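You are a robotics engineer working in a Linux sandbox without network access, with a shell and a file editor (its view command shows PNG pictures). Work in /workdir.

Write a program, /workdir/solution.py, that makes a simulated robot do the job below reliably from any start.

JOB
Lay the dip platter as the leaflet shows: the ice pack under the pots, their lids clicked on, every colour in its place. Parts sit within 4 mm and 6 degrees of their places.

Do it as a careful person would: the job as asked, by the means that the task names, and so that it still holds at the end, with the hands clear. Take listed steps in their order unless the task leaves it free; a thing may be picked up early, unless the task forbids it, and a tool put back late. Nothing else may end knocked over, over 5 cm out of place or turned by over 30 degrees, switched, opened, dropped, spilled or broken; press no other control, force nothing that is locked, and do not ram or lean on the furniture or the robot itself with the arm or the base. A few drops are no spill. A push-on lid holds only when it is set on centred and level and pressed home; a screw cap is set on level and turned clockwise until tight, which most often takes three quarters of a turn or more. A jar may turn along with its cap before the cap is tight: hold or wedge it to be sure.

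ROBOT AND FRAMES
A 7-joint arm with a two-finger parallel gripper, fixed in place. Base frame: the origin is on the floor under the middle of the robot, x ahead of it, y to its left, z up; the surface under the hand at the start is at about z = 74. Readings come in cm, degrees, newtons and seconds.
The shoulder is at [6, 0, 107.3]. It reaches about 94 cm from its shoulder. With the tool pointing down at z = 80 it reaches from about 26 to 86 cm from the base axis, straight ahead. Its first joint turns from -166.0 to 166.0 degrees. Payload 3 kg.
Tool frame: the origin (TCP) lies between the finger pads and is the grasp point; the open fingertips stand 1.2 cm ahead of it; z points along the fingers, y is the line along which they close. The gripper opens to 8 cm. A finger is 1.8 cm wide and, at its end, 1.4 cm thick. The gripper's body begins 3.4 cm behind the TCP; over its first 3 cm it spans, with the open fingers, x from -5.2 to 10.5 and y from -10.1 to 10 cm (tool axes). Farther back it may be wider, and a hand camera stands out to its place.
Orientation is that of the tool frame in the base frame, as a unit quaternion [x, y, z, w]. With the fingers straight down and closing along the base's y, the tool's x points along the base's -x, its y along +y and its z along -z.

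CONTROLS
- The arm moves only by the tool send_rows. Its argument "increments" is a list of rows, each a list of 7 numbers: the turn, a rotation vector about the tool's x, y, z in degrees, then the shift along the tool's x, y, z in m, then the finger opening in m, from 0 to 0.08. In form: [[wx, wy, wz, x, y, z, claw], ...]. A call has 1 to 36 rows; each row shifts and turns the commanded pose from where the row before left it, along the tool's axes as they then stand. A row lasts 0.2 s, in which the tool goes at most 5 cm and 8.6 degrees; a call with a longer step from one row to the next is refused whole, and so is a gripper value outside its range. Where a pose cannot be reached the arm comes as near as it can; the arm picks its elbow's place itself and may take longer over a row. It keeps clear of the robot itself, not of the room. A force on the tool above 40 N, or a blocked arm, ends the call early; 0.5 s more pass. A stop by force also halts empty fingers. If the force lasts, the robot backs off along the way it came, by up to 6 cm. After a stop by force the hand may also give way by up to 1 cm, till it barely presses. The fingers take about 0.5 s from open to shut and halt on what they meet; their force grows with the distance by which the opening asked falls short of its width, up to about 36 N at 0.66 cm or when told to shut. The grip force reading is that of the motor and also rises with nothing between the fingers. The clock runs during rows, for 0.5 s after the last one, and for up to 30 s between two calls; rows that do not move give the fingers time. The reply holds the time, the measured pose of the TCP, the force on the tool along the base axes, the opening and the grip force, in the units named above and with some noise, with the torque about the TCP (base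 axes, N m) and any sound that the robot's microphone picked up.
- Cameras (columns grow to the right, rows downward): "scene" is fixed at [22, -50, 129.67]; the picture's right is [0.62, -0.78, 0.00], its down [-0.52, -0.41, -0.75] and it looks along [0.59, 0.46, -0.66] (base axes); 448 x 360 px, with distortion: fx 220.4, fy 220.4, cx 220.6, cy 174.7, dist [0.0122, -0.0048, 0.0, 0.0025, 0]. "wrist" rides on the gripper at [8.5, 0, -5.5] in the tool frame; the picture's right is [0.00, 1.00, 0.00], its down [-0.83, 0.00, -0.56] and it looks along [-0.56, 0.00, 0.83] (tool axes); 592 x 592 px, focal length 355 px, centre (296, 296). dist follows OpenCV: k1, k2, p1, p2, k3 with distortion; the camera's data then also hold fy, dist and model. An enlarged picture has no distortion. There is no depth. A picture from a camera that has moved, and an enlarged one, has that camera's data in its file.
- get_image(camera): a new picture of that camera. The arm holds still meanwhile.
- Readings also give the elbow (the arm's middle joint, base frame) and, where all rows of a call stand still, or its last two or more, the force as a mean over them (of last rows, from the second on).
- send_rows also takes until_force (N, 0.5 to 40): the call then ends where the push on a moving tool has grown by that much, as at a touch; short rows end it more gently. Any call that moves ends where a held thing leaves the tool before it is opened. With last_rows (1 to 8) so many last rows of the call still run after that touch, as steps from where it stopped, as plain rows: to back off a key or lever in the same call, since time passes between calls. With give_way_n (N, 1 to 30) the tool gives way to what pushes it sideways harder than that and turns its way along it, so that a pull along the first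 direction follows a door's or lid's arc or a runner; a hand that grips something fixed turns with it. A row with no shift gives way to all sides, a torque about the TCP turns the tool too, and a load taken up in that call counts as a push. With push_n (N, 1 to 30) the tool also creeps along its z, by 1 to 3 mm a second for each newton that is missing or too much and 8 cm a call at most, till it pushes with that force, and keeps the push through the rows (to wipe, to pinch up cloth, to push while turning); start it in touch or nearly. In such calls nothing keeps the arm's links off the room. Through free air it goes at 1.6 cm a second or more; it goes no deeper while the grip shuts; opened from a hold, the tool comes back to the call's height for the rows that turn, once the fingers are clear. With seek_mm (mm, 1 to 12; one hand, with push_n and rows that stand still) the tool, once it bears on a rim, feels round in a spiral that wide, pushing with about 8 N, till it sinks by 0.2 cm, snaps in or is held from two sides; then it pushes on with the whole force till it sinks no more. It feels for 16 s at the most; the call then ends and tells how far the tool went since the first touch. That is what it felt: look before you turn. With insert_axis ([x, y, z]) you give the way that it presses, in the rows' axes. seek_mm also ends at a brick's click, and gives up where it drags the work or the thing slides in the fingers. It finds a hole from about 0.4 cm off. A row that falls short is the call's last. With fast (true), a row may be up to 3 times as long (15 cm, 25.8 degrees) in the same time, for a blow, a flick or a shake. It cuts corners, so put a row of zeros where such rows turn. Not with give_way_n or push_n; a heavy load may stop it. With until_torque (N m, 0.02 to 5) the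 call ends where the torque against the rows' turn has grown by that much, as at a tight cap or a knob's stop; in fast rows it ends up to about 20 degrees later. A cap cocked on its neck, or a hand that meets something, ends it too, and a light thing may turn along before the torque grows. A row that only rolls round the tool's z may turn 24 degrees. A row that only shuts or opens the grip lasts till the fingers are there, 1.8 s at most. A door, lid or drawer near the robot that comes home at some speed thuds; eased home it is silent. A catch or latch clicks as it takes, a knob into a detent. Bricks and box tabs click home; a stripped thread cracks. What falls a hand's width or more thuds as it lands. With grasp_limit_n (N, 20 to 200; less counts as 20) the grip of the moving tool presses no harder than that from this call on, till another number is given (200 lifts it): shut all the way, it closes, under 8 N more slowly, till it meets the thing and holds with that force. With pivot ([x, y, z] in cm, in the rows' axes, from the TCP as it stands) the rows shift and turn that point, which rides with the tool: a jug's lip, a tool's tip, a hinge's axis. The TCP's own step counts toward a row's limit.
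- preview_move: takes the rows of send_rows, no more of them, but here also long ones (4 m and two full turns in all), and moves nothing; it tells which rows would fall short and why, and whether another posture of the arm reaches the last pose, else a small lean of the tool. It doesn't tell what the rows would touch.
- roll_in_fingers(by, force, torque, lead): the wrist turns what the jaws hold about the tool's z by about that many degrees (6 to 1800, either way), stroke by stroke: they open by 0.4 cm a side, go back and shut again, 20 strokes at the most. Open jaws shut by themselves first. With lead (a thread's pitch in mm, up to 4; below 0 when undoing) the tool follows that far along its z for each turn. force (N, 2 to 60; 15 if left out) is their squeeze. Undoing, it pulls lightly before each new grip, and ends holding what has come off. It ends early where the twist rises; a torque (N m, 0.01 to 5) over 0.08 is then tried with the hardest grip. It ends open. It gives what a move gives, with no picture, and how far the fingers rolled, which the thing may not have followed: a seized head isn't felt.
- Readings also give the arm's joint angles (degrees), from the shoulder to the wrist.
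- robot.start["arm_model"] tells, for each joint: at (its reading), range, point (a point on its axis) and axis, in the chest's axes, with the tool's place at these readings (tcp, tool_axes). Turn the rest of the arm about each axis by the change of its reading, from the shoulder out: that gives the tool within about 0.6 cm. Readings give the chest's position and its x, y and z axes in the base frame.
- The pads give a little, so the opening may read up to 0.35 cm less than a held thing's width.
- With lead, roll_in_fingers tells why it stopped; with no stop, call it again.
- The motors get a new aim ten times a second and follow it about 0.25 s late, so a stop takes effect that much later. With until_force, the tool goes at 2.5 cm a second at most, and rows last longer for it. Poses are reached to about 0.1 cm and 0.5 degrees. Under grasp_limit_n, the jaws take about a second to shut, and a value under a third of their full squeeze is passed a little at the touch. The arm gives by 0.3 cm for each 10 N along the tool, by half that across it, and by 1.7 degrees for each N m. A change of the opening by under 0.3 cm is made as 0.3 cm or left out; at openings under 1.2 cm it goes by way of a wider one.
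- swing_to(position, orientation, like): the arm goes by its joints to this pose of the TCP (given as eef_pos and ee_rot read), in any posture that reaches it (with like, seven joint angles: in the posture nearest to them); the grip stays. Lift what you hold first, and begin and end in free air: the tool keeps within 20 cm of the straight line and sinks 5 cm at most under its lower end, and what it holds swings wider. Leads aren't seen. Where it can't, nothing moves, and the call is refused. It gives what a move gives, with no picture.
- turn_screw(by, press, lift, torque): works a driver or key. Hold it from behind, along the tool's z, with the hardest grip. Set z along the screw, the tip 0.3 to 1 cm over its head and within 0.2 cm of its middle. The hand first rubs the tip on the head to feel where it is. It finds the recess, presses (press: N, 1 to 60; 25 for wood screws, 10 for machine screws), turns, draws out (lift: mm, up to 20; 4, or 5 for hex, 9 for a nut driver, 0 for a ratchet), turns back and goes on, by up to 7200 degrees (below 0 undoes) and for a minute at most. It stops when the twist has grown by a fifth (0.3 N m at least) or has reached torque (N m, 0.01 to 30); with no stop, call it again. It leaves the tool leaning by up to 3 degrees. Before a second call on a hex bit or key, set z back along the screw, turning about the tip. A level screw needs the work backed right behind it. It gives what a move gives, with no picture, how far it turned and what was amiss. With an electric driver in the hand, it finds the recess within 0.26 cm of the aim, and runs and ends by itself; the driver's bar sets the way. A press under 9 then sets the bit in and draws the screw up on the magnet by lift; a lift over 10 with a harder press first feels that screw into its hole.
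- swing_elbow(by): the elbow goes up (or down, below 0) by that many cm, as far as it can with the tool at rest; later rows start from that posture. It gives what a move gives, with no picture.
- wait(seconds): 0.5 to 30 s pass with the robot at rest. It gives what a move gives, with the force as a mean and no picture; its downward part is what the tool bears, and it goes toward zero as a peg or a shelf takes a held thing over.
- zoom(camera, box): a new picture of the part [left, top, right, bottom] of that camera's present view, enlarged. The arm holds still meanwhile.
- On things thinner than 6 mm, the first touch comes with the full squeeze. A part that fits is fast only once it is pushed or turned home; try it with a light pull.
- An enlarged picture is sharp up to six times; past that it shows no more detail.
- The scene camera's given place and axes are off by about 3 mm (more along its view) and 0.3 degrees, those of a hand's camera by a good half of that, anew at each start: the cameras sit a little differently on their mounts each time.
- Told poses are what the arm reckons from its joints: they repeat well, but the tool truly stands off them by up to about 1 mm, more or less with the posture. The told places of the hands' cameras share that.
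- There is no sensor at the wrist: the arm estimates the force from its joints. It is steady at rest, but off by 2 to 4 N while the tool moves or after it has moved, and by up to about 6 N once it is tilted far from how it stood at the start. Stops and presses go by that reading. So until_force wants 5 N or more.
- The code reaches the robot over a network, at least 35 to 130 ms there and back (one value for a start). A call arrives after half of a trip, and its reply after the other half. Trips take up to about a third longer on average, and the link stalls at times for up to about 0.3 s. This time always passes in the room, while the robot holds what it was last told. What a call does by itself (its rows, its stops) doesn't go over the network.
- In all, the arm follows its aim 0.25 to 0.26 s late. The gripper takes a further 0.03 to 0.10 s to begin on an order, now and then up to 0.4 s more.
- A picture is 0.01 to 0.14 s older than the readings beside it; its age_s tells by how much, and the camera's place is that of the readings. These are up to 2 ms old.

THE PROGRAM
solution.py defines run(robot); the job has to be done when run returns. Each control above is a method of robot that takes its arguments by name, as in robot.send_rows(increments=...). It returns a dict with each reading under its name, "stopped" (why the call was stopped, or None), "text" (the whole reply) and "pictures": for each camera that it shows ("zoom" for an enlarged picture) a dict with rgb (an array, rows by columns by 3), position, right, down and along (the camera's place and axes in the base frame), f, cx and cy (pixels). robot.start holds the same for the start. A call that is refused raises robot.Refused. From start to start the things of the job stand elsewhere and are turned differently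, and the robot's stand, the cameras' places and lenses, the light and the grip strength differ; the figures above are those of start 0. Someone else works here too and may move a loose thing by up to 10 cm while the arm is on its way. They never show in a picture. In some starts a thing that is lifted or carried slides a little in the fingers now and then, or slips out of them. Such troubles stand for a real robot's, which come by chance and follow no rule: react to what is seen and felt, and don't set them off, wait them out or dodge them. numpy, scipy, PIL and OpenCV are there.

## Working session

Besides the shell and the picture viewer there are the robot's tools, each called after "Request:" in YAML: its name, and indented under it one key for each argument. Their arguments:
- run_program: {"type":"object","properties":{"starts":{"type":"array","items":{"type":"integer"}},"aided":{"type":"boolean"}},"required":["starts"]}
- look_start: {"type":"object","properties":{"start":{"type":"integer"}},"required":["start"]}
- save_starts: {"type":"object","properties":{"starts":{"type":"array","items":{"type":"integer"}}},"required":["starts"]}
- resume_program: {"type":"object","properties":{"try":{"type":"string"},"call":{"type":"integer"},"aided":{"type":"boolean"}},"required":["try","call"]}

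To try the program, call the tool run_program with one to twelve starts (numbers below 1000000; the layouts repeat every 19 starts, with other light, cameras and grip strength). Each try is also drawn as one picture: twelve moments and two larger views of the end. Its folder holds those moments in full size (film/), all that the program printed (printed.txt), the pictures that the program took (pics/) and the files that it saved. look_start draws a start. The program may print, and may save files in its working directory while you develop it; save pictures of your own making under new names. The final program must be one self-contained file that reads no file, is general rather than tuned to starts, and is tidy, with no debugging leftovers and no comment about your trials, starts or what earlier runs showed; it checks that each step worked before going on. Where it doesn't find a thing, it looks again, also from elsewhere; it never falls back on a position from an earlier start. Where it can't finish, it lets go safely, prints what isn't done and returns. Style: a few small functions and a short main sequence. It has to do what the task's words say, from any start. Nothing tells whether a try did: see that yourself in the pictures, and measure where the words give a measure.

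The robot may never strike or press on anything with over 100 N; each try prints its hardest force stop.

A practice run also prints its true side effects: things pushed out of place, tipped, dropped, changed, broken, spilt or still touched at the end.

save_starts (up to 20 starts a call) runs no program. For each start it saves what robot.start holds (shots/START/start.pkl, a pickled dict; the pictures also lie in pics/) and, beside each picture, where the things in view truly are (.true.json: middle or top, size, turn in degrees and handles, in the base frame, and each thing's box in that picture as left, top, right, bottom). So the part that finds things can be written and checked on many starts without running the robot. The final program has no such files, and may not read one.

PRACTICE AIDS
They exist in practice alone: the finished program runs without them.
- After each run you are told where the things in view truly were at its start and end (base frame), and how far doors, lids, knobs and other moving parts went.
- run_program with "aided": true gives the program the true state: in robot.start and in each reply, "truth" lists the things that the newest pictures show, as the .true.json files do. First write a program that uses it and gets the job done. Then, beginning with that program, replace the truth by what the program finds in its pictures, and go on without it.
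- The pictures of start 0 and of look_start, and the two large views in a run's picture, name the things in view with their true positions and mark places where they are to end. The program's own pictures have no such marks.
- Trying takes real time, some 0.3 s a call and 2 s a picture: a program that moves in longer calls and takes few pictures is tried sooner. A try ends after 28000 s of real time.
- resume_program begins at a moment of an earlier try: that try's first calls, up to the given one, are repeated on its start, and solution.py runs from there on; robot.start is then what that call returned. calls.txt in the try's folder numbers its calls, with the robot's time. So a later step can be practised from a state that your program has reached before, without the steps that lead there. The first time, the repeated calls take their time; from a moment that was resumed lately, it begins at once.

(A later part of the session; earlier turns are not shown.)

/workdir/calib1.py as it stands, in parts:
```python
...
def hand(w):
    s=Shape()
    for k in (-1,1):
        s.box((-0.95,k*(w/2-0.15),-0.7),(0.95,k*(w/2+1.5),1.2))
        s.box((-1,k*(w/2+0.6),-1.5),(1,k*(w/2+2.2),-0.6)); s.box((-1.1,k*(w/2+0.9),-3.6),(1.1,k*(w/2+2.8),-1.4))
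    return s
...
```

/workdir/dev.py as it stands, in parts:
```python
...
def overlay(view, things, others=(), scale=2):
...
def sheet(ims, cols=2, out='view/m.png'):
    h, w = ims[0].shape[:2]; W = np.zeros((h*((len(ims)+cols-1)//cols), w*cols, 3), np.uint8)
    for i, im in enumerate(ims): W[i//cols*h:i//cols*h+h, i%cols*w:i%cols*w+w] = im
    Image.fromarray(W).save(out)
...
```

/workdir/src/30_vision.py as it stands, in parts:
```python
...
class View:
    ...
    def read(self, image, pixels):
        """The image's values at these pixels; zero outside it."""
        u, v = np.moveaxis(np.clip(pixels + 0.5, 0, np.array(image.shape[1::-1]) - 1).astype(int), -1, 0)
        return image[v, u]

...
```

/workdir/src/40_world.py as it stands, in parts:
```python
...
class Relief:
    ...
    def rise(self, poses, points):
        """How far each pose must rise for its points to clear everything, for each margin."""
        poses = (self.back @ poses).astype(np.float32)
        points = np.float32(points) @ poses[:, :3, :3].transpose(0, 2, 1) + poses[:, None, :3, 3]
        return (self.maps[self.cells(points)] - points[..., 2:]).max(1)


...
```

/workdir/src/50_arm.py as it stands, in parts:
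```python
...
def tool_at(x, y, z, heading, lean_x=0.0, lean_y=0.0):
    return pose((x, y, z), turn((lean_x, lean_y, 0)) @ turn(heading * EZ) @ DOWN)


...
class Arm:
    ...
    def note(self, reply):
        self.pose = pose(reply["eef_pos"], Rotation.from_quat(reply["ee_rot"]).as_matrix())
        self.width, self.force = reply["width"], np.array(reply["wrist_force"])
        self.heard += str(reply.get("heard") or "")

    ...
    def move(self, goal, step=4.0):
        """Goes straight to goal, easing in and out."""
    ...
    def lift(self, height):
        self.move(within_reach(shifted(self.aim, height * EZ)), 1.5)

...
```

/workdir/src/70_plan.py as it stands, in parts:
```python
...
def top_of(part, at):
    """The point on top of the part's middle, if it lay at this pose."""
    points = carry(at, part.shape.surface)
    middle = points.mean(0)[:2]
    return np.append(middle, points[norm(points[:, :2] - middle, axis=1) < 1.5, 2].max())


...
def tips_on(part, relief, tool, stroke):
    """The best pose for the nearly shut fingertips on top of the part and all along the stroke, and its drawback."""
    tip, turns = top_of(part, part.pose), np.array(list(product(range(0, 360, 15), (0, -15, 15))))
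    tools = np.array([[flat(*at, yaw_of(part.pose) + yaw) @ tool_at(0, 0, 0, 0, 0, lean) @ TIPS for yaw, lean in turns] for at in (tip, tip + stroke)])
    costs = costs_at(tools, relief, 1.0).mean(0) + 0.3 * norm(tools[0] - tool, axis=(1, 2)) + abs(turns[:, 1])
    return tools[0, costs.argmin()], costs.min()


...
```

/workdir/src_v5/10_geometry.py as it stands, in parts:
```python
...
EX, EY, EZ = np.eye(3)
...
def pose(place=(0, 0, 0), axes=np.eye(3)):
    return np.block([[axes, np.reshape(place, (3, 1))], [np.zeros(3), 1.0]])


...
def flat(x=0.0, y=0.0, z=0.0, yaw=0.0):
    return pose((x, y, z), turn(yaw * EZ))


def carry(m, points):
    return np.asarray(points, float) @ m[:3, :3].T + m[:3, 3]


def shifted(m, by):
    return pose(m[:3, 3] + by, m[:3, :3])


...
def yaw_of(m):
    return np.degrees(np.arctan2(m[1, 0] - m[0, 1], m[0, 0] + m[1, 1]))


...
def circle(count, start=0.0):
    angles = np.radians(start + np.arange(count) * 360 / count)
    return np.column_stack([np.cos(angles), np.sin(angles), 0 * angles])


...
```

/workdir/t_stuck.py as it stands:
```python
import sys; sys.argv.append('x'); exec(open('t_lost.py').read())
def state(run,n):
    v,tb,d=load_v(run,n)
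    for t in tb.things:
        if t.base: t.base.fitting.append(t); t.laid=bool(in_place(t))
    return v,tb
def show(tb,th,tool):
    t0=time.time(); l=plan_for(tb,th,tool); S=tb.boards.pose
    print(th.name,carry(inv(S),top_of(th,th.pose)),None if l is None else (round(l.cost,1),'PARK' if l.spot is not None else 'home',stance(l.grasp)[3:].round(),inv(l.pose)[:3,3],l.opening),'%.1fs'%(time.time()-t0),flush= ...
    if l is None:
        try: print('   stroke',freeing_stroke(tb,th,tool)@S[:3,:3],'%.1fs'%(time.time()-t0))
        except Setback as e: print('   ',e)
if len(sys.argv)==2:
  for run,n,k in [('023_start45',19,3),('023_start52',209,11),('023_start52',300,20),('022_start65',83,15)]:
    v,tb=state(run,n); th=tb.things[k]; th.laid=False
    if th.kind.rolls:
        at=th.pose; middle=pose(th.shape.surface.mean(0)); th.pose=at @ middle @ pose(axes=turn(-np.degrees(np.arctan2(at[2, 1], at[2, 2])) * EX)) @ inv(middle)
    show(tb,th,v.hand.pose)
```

```bash
cd /workdir && export OMP_NUM_THREADS=1; grep -nE "^(189|190|198|199|207|208|216|217|226|227|235|236|244|245) " runs/027_start54/log.txt | grep -vE "confirm [^s]|survey|recover" | cut -c1-200; cat > t_x.py <<'E'
import sys; sys.argv.append('x'); exec(open('t_stuck.py').read())
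ims=[]
for run,n,k in [('027_start54',188,12),('027_start54',190,12),('027_start55',172,12),('027_start55',180,12),('027_start56',280,12),('027_start56',297,12)]:
    v,tb=state(run,n); th=tb.things[k]
    ims.append(cv2.resize(overlay(v,[th],scale=1),(500,500)))
sheet(ims,3)
E
python t_x.py
```

```text
528:189 c1076 t1893 confirm spoon True [0.8, 0.8, 0.72] [ 10.21 -39.93   1.25] ERR [ 0.    0.14 -0.09] yaw -0.3 tilt 90/90 
535:189 c1076 t1893 confirm spoon True [0.65, 0.66, 0.61] [-17.96   9.01   0.45] ERR [-0.05  0.18  0.01] yaw 1.2 tilt 90/90 
545:189 c1076 t1893 plan spoon  pick [102. -37.  -8.] put [  0.   0. -52.] open 4.4
546:190 c1080 t1908 confirm spoon True [0.79, 0.79, 0.76] [ 10.28 -39.99   1.25] ERR [ 0.03  0.07 -0.09] yaw 0.2 tilt 90/90 
547:190 c1080 t1908 plan spoon  pick [102. -37.  -8.] put [  0.   0. -52.] open 4.4
548:190 c1082 t1913     send_rows stopped in row 8: the arm was blocked (forearm on  None F [0.4, -0.8, 1.2] w 4.37 [  8.57 -30.43   3.56]
549:190 c1082 t1913   lower (3.0, 0.4) left 1.25 F [ 0.4 -0.8  1.2]
550:190 c1082 t1913   !! pick_up the fingers met something
551:190 c1082 t1913   !! pick_up the fingers met something
555:198 c1117 t1976 confirm spoon True [0.79, 0.79, 0.72] [ 10.26 -39.92   1.25] ERR [ 0.    0.13 -0.08] yaw -0.2 tilt 90/90 
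562:198 c1117 t1976 confirm spoon True [0.67, 0.67, 0.65] [-17.95   9.02   0.45] ERR [-0.06  0.19  0.01] yaw 1.2 tilt 90/90 
572:198 c1117 t1976 plan spoon  pick [102. -51. -11.] put [  0.   0. -37.] open 4.4
573:199 c1121 t1991 confirm spoon True [0.79, 0.8, 0.77] [ 10.34 -40.     1.25] ERR [ 0.06  0.05 -0.09] yaw 0.1 tilt 90/90 
574:199 c1121 t1991 plan spoon  pick [102. -51. -11.] put [  0.   0. -37.] open 4.4
575:199 c1124 t1996   exact [ 0.04 -0.02  0.04 -0.01  0.37 -0.35]
576:199 c1125 t1998     send_rows stopped in row 7: the arm was blocked (forearm on  None F [0.2, -0.2, 0.4] w 4.37 [  8.48 -30.18   3.65]
577:199 c1125 t1998   lower (3.0, 0.4) left 1.35 F [ 0.2 -0.2  0.4]
578:199 c1125 t1998   !! pick_up the fingers met something
579:199 c1125 t1998   !! pick_up the fingers met something
583:207 c1160 t2062 confirm spoon True [0.79, 0.79, 0.7] [ 10.27 -39.94   1.25] ERR [ 0.02  0.12 -0.08] yaw -0.2 tilt 90/90 
590:207 c1160 t2062 confirm spoon True [0.64, 0.65, 0.62] [-17.93   9.     0.46] ERR [-0.05  0.18  0.02] yaw 1.0 tilt 90/90 
600:207 c1160 t2062 plan spoon  pick [102. -51. -11.] put [  0.   0. -37.] open 4.4
601:208 c1164 t2078 confirm spoon True [0.81, 0.82, 0.78] [ 10.3  -39.99   1.25] ERR [ 0.04  0.07 -0.08] yaw 0.0 tilt 90/90 
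602:208 c1164 t2078 plan spoon  pick [102. -51. -11.] put [  0.   0. -37.] open 4.4
603:208 c1167 t2083   exact [-0.01  0.01 -0.07 -0.16  0.03 -0.2 ]
604:208 c1168 t2085     send_rows stopped in row 7: the arm was blocked (forearm on  None F [-1.2, -0.8, 1.6] w 4.34 [  7.69 -30.22   4.54]
605:208 c1168 t2085   lower (3.0, 0.4) left 2.35 F [-1.2 -0.8  1.6]
606:208 c1168 t2085   !! pick_up the fingers met something
607:208 c1168 t2085   !! pick_up the fingers met something
611:216 c1203 t2149 confirm spoon True [0.72, 0.72, 0.69] [ 10.21 -39.94   1.25] ERR [ 0.02  0.14 -0.08] yaw -0.4 tilt 90/90 
618:216 c1203 t2149 confirm spoon True [0.66, 0.67, 0.65] [-17.96   9.     0.46] ERR [-0.06  0.17  0.02] yaw 1.1 tilt 90/90 
628:216 c1203 t2149 plan spoon PARK pick [102. -51. -11.] put [  0.   0. -38.] open 2.9
629:217 c1207 t2164 confirm spoon True [0.78, 0.79, 0.74] [ 10.3  -40.     1.25] ERR [ 0.07  0.07 -0.08] yaw 0.1 tilt 90/90 
630:217 c1207 t2164 plan spoon PARK pick [102. -51. -11.] put [  0.   0. -38.] open 2.9
631:217 c1210 t2170   exact [ 0.05  0.05  0.02 -0.38  0.01 -0.25]
632:217 c1211 t2171     send_rows stopped in row 3: the arm was blocked (forearm on  None F [-0.3, -1.3, 1.6] w 2.85 [  9.35 -34.59   5.33]
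633:217 c1211 t2171   lower (3.0, 0.4) left 3.05 F [-0.3 -1.3  1.6]
634:217 c1211 t2171   !! pick_up the fingers met something
635:217 c1211 t2171   !! pick_up the fingers met something
657:226 c1250 t2249 confirm spoon True [0.78, 0.79, 0.75] [ 10.33 -39.95   1.25] ERR [ 0.05  0.09 -0.08] yaw -0.1 tilt 90/90 
658:226 c1250 t2249 plan spoon  pick [102. -51. -11.] put [  1.   0. -37.] open 4.4
659:227 c1254 t2254 confirm spoon True [0.81, 0.81, 0.77] [ 10.33 -39.99   1.25] ERR [ 0.05  0.05 -0.08] yaw 0.1 tilt 90/90 
660:227 c1254 t2254 plan spoon  pick [102. -51. -11.] put [  1.   0. -37.] open 4.4
661:227 c1258 t2261     send_rows stopped in row 7: the arm was blocked (forearm on  None F [0.1, 0.4, 1.8] w 4.37 [  8.39 -30.29   3.57]
662:227 c1258 t2261   lower (3.0, 0.4) left 1.33 F [0.1 0.4 1.8]
663:227 c1258 t2261   !! pick_up the fingers met something
664:227 c1258 t2261   !! pick_up the fingers met something
668:235 c1293 t2324 confirm spoon True [0.79, 0.79, 0.71] [ 10.24 -39.95   1.25] ERR [ 0.02  0.14 -0.1 ] yaw -0.3 tilt 90/90 
675:235 c1293 t2324 confirm spoon True [0.68, 0.68, 0.62] [-18.01   9.     0.46] ERR [-0.06  0.15  0.  ] yaw 1.8 tilt 90/90 
685:235 c1293 t2324 plan spoon PARK pick [102. -44.  -9.] put [  0.   0. -45.] open 2.9
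686:236 c1297 t2339 confirm spoon True [0.78, 0.79, 0.75] [ 10.27 -40.02   1.25] ERR [ 0.02  0.07 -0.1 ] yaw 0.1 tilt 90/90 
687:236 c1297 t2339 plan spoon PARK pick [102. -44.  -9.] put [  0.   0. -45.] open 2.9
688:236 c1301 t2346     send_rows stopped in row 7: the arm was blocked (forearm on  None F [0.3, -1.6, 2.7] w 2.88 [  9.04 -33.48   4.18]
689:236 c1301 t2346   lower (3.0, 0.4) left 1.93 F [ 0.3 -1.6  2.7]
690:236 c1301 t2346   !! pick_up the fingers met something
691:236 c1301 t2346   !! pick_up the fingers met something
695:244 c1336 t2406 confirm spoon True [0.78, 0.77, 0.67] [ 10.25 -39.95   1.25] ERR [ 0.    0.13 -0.08] yaw -0.2 tilt 90/90 
702:244 c1336 t2406 confirm spoon True [0.65, 0.66, 0.64] [-17.97   9.     0.46] ERR [-0.05  0.18  0.02] yaw 1.3 tilt 90/90 
712:244 c1336 t2406 plan spoon PARK pick [-78.   0.  -0.] put [45.  0. -0.] open 4.4
713:245 c1340 t2421 confirm spoon True [0.8, 0.81, 0.75] [ 10.26 -39.91   1.25] ERR [-0.03  0.16 -0.08] yaw 0.3 tilt 90/90 
714:245 c1340 t2421 plan spoon PARK pick [-78.   0.  -0.] put [45.  0. -0.] open 4.4
715:245 c1343 t2427   exact [ 0.06  0.04 -0.03  0.16  0.02 -0.16]
716:245 c1344 t2429   lower (3.0, 0.4) left 0.09 F [1.7 0.4 1.9]
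```

View /workdir/view/m.png

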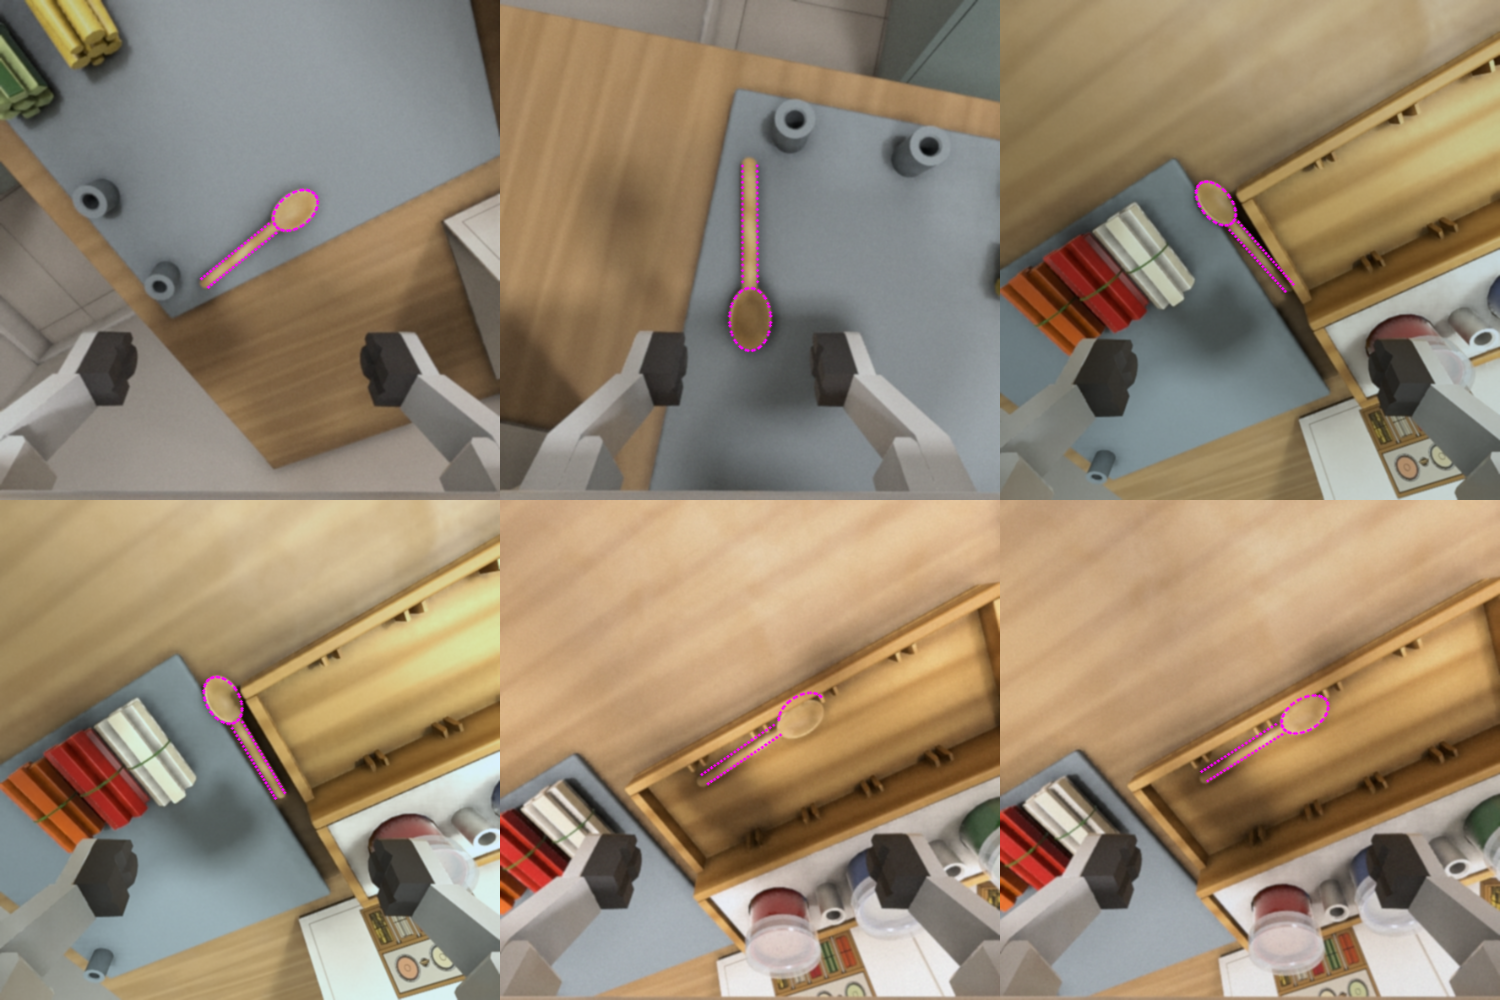

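```bash
cd /workdir && cat src/00_head.py src/10_geometry.py src/20_models.py src/25_things.py src/30_vision.py src/40_world.py src/50_arm.py > solution.py && cat >> solution.py <<'E'

def run(robot):
    arm = Arm(robot); S = flat(67.99, 15.64, 73.92)
    print(robot.start['arm_model'])
    for (x, y, h, lx, ly) in [(8.57, -30.43, 102, -37, -8), (8.5, -30.2, 102, -51, -11)]:
        g = S @ tool_at(x, y, 20, h, lx, ly)
        arm.move(shifted(arm.aim, (110 - arm.aim[2, 3]) * EZ)); arm.move(shifted(g, 8 * EZ)); arm.move(g)
        rows = [[0, 0, 0, *(arm.aim[:3, :3].T @ (-0.005 * EZ)), 0.04]] * 34
        r = robot.send_rows(increments=np.array(rows).tolist(), until_force=6); arm.note(r); arm.aim = arm.pose
        print(r['text'][:900], inv(S) @ arm.pose[:, 3]); arm.lift(12)
E
```

```text
(no output)
```

Request:
run_program:
  starts: [54]

```text
start 54: the program ran to its end; ended at 33 s after 10 calls; force stops 0; side effects: none; picture: runs/028_start54/film.png
truly, at the start (base frame, cm): bamboo platter middle [68.1, 15.5, 76.4], turned -90.0 degrees; ice pack middle [66.7, 46.0, 75.7], turned -90.0 degrees; pot holder middle [75.5, 46.0, 77.2], turned -90.0 degrees; blue dip pot middle [75.9, -5.0, 77.4], turned -90.0 degrees; green dip pot middle [79.3, -11.5, 77.4], turned -176.0 degrees; red dip pot middle [81.9, -22.1, 77.0], turned 123.0 degrees; dip spoon middle [76.1, -26.5, 80.4], turned -90.0 degrees; dip spoon middle [68.6, -26.5, 80.4], turned -90.0 degrees; white divider middle [60.5, 52.5, 76.2], turned -90.0 degrees; white divider middle [60.5, 39.5, 76.2], turned -90.0 degrees; white divider middle [56.5, 52.5, 76.2], turned -90.0 degrees; white divider middle [56.5, 39.5, 76.2], turned -90.0 degrees; carrot bundle middle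 [43.9, -21.2, 75.7], turned -148.0 degrees; cucumber bundle middle [58.7, -26.0, 76.5], turned -90.0 degrees; red pepper bundle middle [48.3, -11.8, 75.7], turned 77.0 degrees; white radish bundle middle [58.7, -4.0, 76.5], turned -90.0 degrees
truly, at the end (base frame, cm): bamboo platter middle [68.1, 15.5, 76.4], turned -90.0 degrees; pot holder middle [75.5, 46.0, 77.2], turned -90.0 degrees; blue dip pot middle [75.9, -5.0, 77.4], turned -90.0 degrees; green dip pot middle [81.1, -11.0, 77.2], turned -165.0 degrees; red dip pot middle [81.9, -22.1, 77.0], turned 123.0 degrees; dip spoon middle [76.1, -26.5, 80.4], turned -90.0 degrees; dip spoon middle [68.6, -26.5, 80.4], turned -90.0 degrees; white divider middle [60.5, 39.5, 76.2], turned -90.0 degrees; white divider middle [56.5, 39.5, 76.2], turned -90.0 degrees; carrot bundle middle [43.9, -21.2, 75.7], turned -148.0 degrees; cucumber bundle middle [58.7, -26.0, 76.6], turned -90.0 degrees; red pepper bundle middle [48.3, -11.8, 75.7], turned 77.0 degrees; white radish bundle middle [58.7, -4.0, 76.6], turned -90.0 degrees; baby corn bundle middle [58.7, -20.5, 76.6], turned -90.0 degrees; clear pot lid middle [67.6, -5.0, 75.5], turned -90.0 degrees; clear pot lid middle [67.6, -12.5, 75.5], turned -90.0 degrees
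{'at': [42.38, -6.77, 0.05, 132.12, 0.0, 54.76, 42.24], 'range': [[-164.0, 164.0], [-99.0, 99.0], [-164.0, 164.0], [6.0, 174.0], [-164.0, 164.0], [-33.0, 179.0], [-209.0, 119.0]], 'point': [[6.0, 0.0, 0.0], [6.0, 0.0, 0.0], [3.25, -2.51, 31.38], [9.3, 3.02, 32.35], [35.94, 27.36, 16.86], [35.94, 27.36, 16.86], [42.42, 33.28, 6.14]], 'axis': [[0.0, 0.0, 1.0], [-0.674, 0.7387, 0.0], [-0.087, -0.0794, 0.993], [-0.6746, 0.7382, -0.0001], [0.6021, 0.5501, -0.5786], [-0.6746, 0.7382, -0.0001], [-0.0014, -0.0014, -1.0]], 'slides': [False, False, False, False, False, False, False], 'tcp': [42.41, 33.27, -3.86], 'tool_axes': [[-1.0, -0.0032, 0.0015], [-0.0032, 1.0, -0.0014], [-0.0014, -0.0014, -1.0]]}
clock: 14.6
eef_pos: [76.65, -14.76, 80.89]
ee_rot: [0.734, -0.596, 0.255, 0.201]
wrist_force: [0.8, -0.5, 0.7]
moment: [0.14, 0.03, 0.14]
width: 4.0
finger_force: 0.0
joint angles: [10.8, 50.2, -21.4, 91.5, -36.6, 35.6, -74.3]
elbow: [35.2, 2.5, 121.6]
joints allow a turn about the tool's z of: [240.0, -140.0]
chest position: [0.01, -0.0, 107.3]
chest axes: [[1.0, 0.0, 0.0], [0.0, 1.0, 0.0], [0.0, 0.0, 1.0]]
stopped in row 29: the force on the tool changed by as much as was asked; the commanded pose now lies on the row's line, as far along as the tool got [  8.66 -30.4    6.97   1.  ]
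clock: 29.7
eef_pos: [76.5, -14.59, 80.89]
ee_rot: [0.699, -0.565, 0.34, 0.276]
wrist_force: [0.9, -2.0, 1.7]
moment: [0.37, 0.25, 0.02]
width: 4.0
finger_force: 0.1
joint angles: [15.9, 52.9, -24.5, 90.4, -52.0, 41.7, -59.1]
elbow: [35.49, 4.91, 120.29]
joints allow a turn about the tool's z of: [230.0, -150.0]
chest position: [-0.0, -0.0, 107.3]
chest axes: [[1.0, 0.0, 0.0001], [0.0, 1.0, 0.0], [-0.0001, 0.0, 1.0]]
stopped in row 28: the force on the tool changed by as much as was asked; the commanded pose now lies on the row's line, as far along as the tool got [  8.51 -30.23   6.97   1.  ]
```

```bash
cd /workdir && export OMP_NUM_THREADS=1; cat > t_x.py <<'E'
import sys; sys.argv.append('x'); exec(open('t_stuck.py').read())
for run,n,k in [('027_start55',182,12),('027_start56',298,12)]:
    v,table=state(run,n); part=table.things[k]; S=table.boards.pose; tool=v.hand.pose
    print((inv(S)@part.pose)[:3], carry(inv(S),top_of(part,part.pose)), carry(inv(S),table.platter.pose[:3,3]))
    start, relief = part.pose, table.relief(part)
    for stroke in np.vstack([far * circle(8, yaw_of(table.platter.pose)) for far in (0.7, 1.8, 3.5)]):
        path = np.array([shifted(start, share * stroke) for share in np.linspace(0, 1, 8)])
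        rises = relief.rise(path, part.shape.surface[::3])[:, 0]
        print(stroke, rises, tips_on(part, relief, tool, stroke)[1])
E
python t_x.py;  grep -nE "^(29[6-9]|3[0-9][0-9]) " runs/027_start56/log.txt | grep -vE "confirm [^s]|survey|recover" | cut -c1-200 | head -50
```

```text
[[ -0.    -0.    -1.    -0.26]
 [ -0.31  -0.95   0.   -15.63]
 [ -0.95   0.31   0.     0.31]] [ -5.34 -15.62   0.76] [-0.01  0.01 -0.05]
[0.7 0.  0. ] [0.26 0.26 0.26 0.26 0.26 0.26 0.26 0.26] inf
[0.49 0.5  0.  ] [0.26 0.26 0.26 0.26 0.26 0.26 0.26 0.26] inf
[-0.   0.7  0. ] [0.26 0.26 0.26 0.26 0.26 0.26 0.26 0.26] inf
[-0.5   0.49  0.  ] [0.26 0.26 0.26 0.26 0.26 0.26 0.26 0.26] inf
[-0.7 -0.   0. ] [0.26 0.26 0.26 0.26 0.26 0.26 0.26 0.26] inf
[-0.49 -0.5   0.  ] [0.26 0.26 0.56 0.56 0.61 0.61 0.61 0.67] inf
[ 0.  -0.7  0. ] [0.26 0.56 0.56 0.61 0.61 0.67 0.72 0.81] inf
[ 0.5  -0.49  0.  ] [0.26 0.26 0.56 0.56 0.61 0.61 0.61 0.67] inf
[1.8 0.  0. ] [0.26 0.26 0.26 0.26 0.26 0.26 0.26 0.26] inf
[1.27 1.27 0.  ] [0.26 0.26 0.26 0.26 2.09 2.61 2.61 4.67] inf
[-0.   1.8  0. ] [0.26 0.26 0.26 2.26 2.61 2.61 2.61 2.61] inf
[-1.27  1.27  0.  ] [0.26 0.26 0.26 0.26 2.09 2.61 2.61 2.61] inf
[-1.8 -0.   0. ] [0.26 0.26 0.26 0.26 0.26 0.26 0.26 0.26] inf
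[-1.27 -1.27  0.  ] [0.26 0.56 0.61 0.67 0.81 0.91 0.93 0.95] inf
[ 0.  -1.8  0. ] [0.26 0.56 0.67 0.81 0.93 0.95 1.   1.06] inf
[ 1.27 -1.27  0.  ] [0.26 0.56 0.61 0.67 0.81 0.91 0.93 0.95] inf
[3.5  0.01 0.  ] [0.26 0.26 0.26 0.26 0.26 0.26 0.26 0.26] inf
[2.47 2.48 0.  ] [0.26 0.26 0.26 2.61 4.81 4.88 4.88 4.88] inf
[-0.01  3.5   0.  ] [0.26 0.26 2.61 2.61 2.61 2.61 2.61 2.61] inf
[-2.48  2.47  0.  ] [0.26 0.26 0.26 2.61 2.61 2.48 2.48 2.47] inf
[-3.5  -0.01  0.  ] [0.26 0.26 0.26 0.26 0.26 0.26 0.26 0.26] inf
[-2.47 -2.48  0.  ] [0.26 0.61 0.81 0.93 0.95 1.06 1.06 1.06] inf
[ 0.01 -3.5   0.  ] [0.26 0.67 0.93 1.   1.06 1.06 1.06 2.76] inf
[ 2.48 -2.47  0.  ] [0.26 0.61 0.81 0.93 0.95 1.06 1.06 1.06] inf
[[-0.   -1.   -0.08 -7.27]
 [ 0.   -0.08  1.   -9.19]
 [-1.    0.    0.    1.25]] [-7.68 -4.13  1.69] [-0.04 -0.02 -0.04]
[0.7 0.  0. ] [-0.1 -0.1 -0.1 -0.1 -0.1 -0.1 -0.1 -0.1] 7.135202533545744
[0.49 0.5  0.  ] [-0.1 -0.1 -0.1 -0.1 -0.1 -0.1 -0.1 -0.1] 7.985559533001817
[-0.   0.7  0. ] [-0.1  -0.1  -0.1  -0.1  -0.1  -0.1   1.46  1.46] 9.735745451748496
[-0.5   0.49  0.  ] [-0.1  -0.1  -0.1  -0.1   1.46  1.46  1.46  1.46] inf
[-0.7 -0.   0. ] [-0.1  -0.1  -0.1   1.46  1.46  1.46  1.51  1.55] inf
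[-0.49 -0.5   0.  ] [-0.1  -0.1  -0.1  -0.1   1.46  1.46  1.46  1.51] inf
[ 0.  -0.7  0. ] [-0.1 -0.1 -0.1 -0.1 -0.1 -0.1 -0.1 -0.1] 9.73477958458154
[ 0.5  -0.49  0.  ] [-0.1 -0.1 -0.1 -0.1 -0.1 -0.1 -0.1 -0.1] 7.1348839695142905
[1.8 0.  0. ] [-0.1 -0.1 -0.1 -0.1 -0.1 -0.1 -0.1 -0.1] 6.735125078284545
[1.27 1.27 0.  ] [-0.1 -0.1 -0.1 -0.1 -0.1 -0.1 -0.1 -0.1] 7.136044053134292
[-0.   1.8  0. ] [-0.1  -0.1   1.28  1.46  1.46  1.46  1.46  1.46] inf
[-1.27  1.27  0.  ] [-0.1  -0.1   1.46  1.46  1.51  1.55  1.55  1.55] inf
[-1.8 -0.   0. ] [-0.1   1.46  1.51  1.55  1.55  1.55  1.55  1.55] inf
[-1.27 -1.27  0.  ] [-0.1  -0.1   1.46  1.51  1.46  1.46  1.55  1.55] inf
[ 0.  -1.8  0. ] [-0.1  -0.1  -0.1  -0.1   1.46  1.46  1.46  1.46] inf
[ 1.27 -1.27  0.  ] [-0.1 -0.1 -0.1 -0.1 -0.1 -0.1 -0.1 -0.1] 7.1343365979388125
[3.5 0.  0. ] [-0.1 -0.1 -0.1 -0.1 -0.1 -0.1 -0.1 -0.1] 7.13501147729729
[2.47 2.48 0.  ] [-0.1 -0.1 -0.1 -0.1 -0.1 -0.1 -0.1 -0.1] 6.736799600475036
[-0.   3.5  0. ] [-0.1  -0.1   1.46  1.46  1.46  1.46  1.46  1.46] inf
[-2.48  2.47  0.  ] [-0.1   1.46  1.51  1.55  1.55  1.55  1.55  1.55] inf
[-3.5 -0.   0. ] [-0.1   1.46  1.55  1.55  1.55  1.55  1.38 -0.82] inf
[-2.47 -2.48  0.  ] [-0.1   1.46  1.51  1.55  1.55  1.55  1.55  1.55] inf
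[ 0.  -3.5  0. ] [-0.1  -0.1   1.46  1.46  1.46  1.46  1.46  1.46] inf
[ 2.48 -2.47  0.  ] [-0.1 -0.1 -0.1 -0.1 -0.1 -0.1 -0.1 -0.1] 6.733566571565709
676:296 c1597 t2790 search spoon True [0.21, 0.36, 0.68, 0.68, 0.68, 0.68, 0.69, 0.63] [-7.27 -9.19  1.25] ERR [-0.11  0.11 -0.06] yaw -0.4 tilt 90/90
677:298 c1605 t2817 confirm spoon True [0.69, 0.69, 0.65] [-7.19 -9.23  1.25] ERR [-0.07  0.07 -0.06] yaw 0.1 tilt 90/90 
684:298 c1605 t2817 confirm spoon True [0.46, 0.45, 0.46] [-24.17  39.74   0.47] ERR [ 0.03  0.07 -0.06] yaw -0.9 tilt 90/90 
694:298 c1605 t2817 plan spoon NONE
695:298 c1605 t2817 plan spoon NONE
696:298 c1605 t2817 plan spoon NONE
697:298 c1605 t2817 plan spoon NONE
698:298 c1605 t2817 plan spoon NONE
699:298 c1605 t2817 plan spoon NONE
700:298 c1605 t2817 plan spoon NONE
701:298 c1605 t2817 plan spoon PARK pick [-55. -18. -13.] put [ 30.  11. -20.] open 2.5
702:298 c1605 t2817 plan spoon NONE
703:298 c1605 t2817 plan spoon PARK pick [-55.   0.   0.] put [15. -0. -0.] open 2.5
704:298 c1605 t2817 plan spoon NONE
705:298 c1605 t2817 plan spoon PARK pick [-55.  -6.  -4.] put [30.  4. -7.] open 3.0
706:298 c1605 t2817 plan spoon PARK pick [65.  7. -3.] put [15.  2. -7.] open 3.0
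707:298 c1605 t2817 STROKE spoon [ 2.48 -2.47 -0.  ]
708:298 c1610 t2857     send_rows stopped in row 11: the force on the tool changed b None F [0.0, 1.0, 2.5] w 0.99 [-7.57 -4.15  2.93]
709:298 c1610 t2857   lower (2.3, 0.2) left 0.74 F [0.  1.  2.5]
712:304 c1639 t2901 search spoon True [0.25, 0.12, 0.45, 0.6, 0.67, 0.64, 0.7, 0.66] [ -7.56 -10.17   2.72] ERR [-0.15  0.    0.61] yaw -50.4 tilt 98/90
713:306 c1647 t2927 confirm spoon True [0.45, 0.44] [ -7.44 -10.18   3.05] ERR [-0.28 -0.04  0.86] yaw -45.4 tilt 99/90 
720:306 c1647 t2927 confirm spoon True [0.39, 0.45, 0.45] [-24.19  39.73   0.47] ERR [ 0.02  0.06 -0.05] yaw -0.9 tilt 90/90 
730:306 c1647 t2927 plan spoon PARK pick [ 94. -24.  -3.] put [19. -9. 23.] open 2.9
731:307 c1651 t2942 confirm spoon True [0.48, 0.5] [ -6.96 -10.34   3.19] ERR [ 0.03 -0.21  0.98] yaw -44.2 tilt 99/90 
732:307 c1651 t2942 plan spoon PARK pick [ 99.   1. -24.] put [ 24. -23.  -7.] open 1.1
733:308 c1655 t2947 confirm spoon True [0.44, 0.41] [ -7.1  -10.19   3.22] ERR [ 0.08 -0.06  0.94] yaw -49.5 tilt 100/90 
734:308 c1655 t2947 plan spoon PARK pick [94. -2. -5.] put [19. -5.  1.] open 2.9
735:308 c1658 t2954   exact [ 0.08 -0.03 -0.03  0.44  0.3   0.2 ]
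736:308 c1659 t2956   lower (3.0, 0.4) left 0.02 F [1.3 2.3 1.4]
737:308 c1661 t2958   !! pick_up the fingers did not close on it
738:308 c1661 t2958   !! pick_up the fingers did not close on it
741:314 c1688 t2997 search spoon True [0.18, 0.39, 0.64, 0.63, 0.5, 0.65, 0.64, 0.61] [ -7.32 -10.12   1.25] ERR [-0.1   0.09 -0.06] yaw 0.1 tilt 90/90
742:316 c1696 t3023 confirm spoon True [0.71, 0.69, 0.67] [ -7.19 -10.16   1.25] ERR [-0.06  0.04 -0.06] yaw 1.1 tilt 90/90 
749:316 c1696 t3023 confirm spoon True [0.43, 0.42, 0.43] [-24.3   39.84   0.47] ERR [-0.03  0.1  -0.06] yaw -0.1 tilt 90/90 
759:316 c1696 t3023 plan spoon NONE
760:316 c1696 t3023 plan spoon NONE
761:316 c1696 t3023 plan spoon NONE
762:316 c1696 t3023 plan spoon NONE
763:316 c1696 t3023 plan spoon NONE
764:316 c1696 t3023 plan spoon NONE
765:316 c1696 t3023 plan spoon NONE
766:316 c1696 t3023 plan spoon NONE
767:316 c1696 t3023 plan spoon PARK pick [-56.  -6.  -4.] put [15.  2. -7.] open 3.0
768:316 c1696 t3023 plan spoon PARK pick [-56.   0.  -0.] put [15. -0. -0.] open 2.2
769:316 c1696 t3023 plan spoon NONE
770:316 c1696 t3023 plan spoon NONE
771:316 c1696 t3023 plan spoon PARK pick [-56.   0.  -0.] put [15. -0. -0.] open 2.5
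772:316 c1696 t3023 plan spoon NONE
773:316 c1696 t3023 plan spoon PARK pick [-56. -12.  -8.] put [ 30.   7. -13.] open 3.0
774:316 c1696 t3023 plan spoon NONE
```

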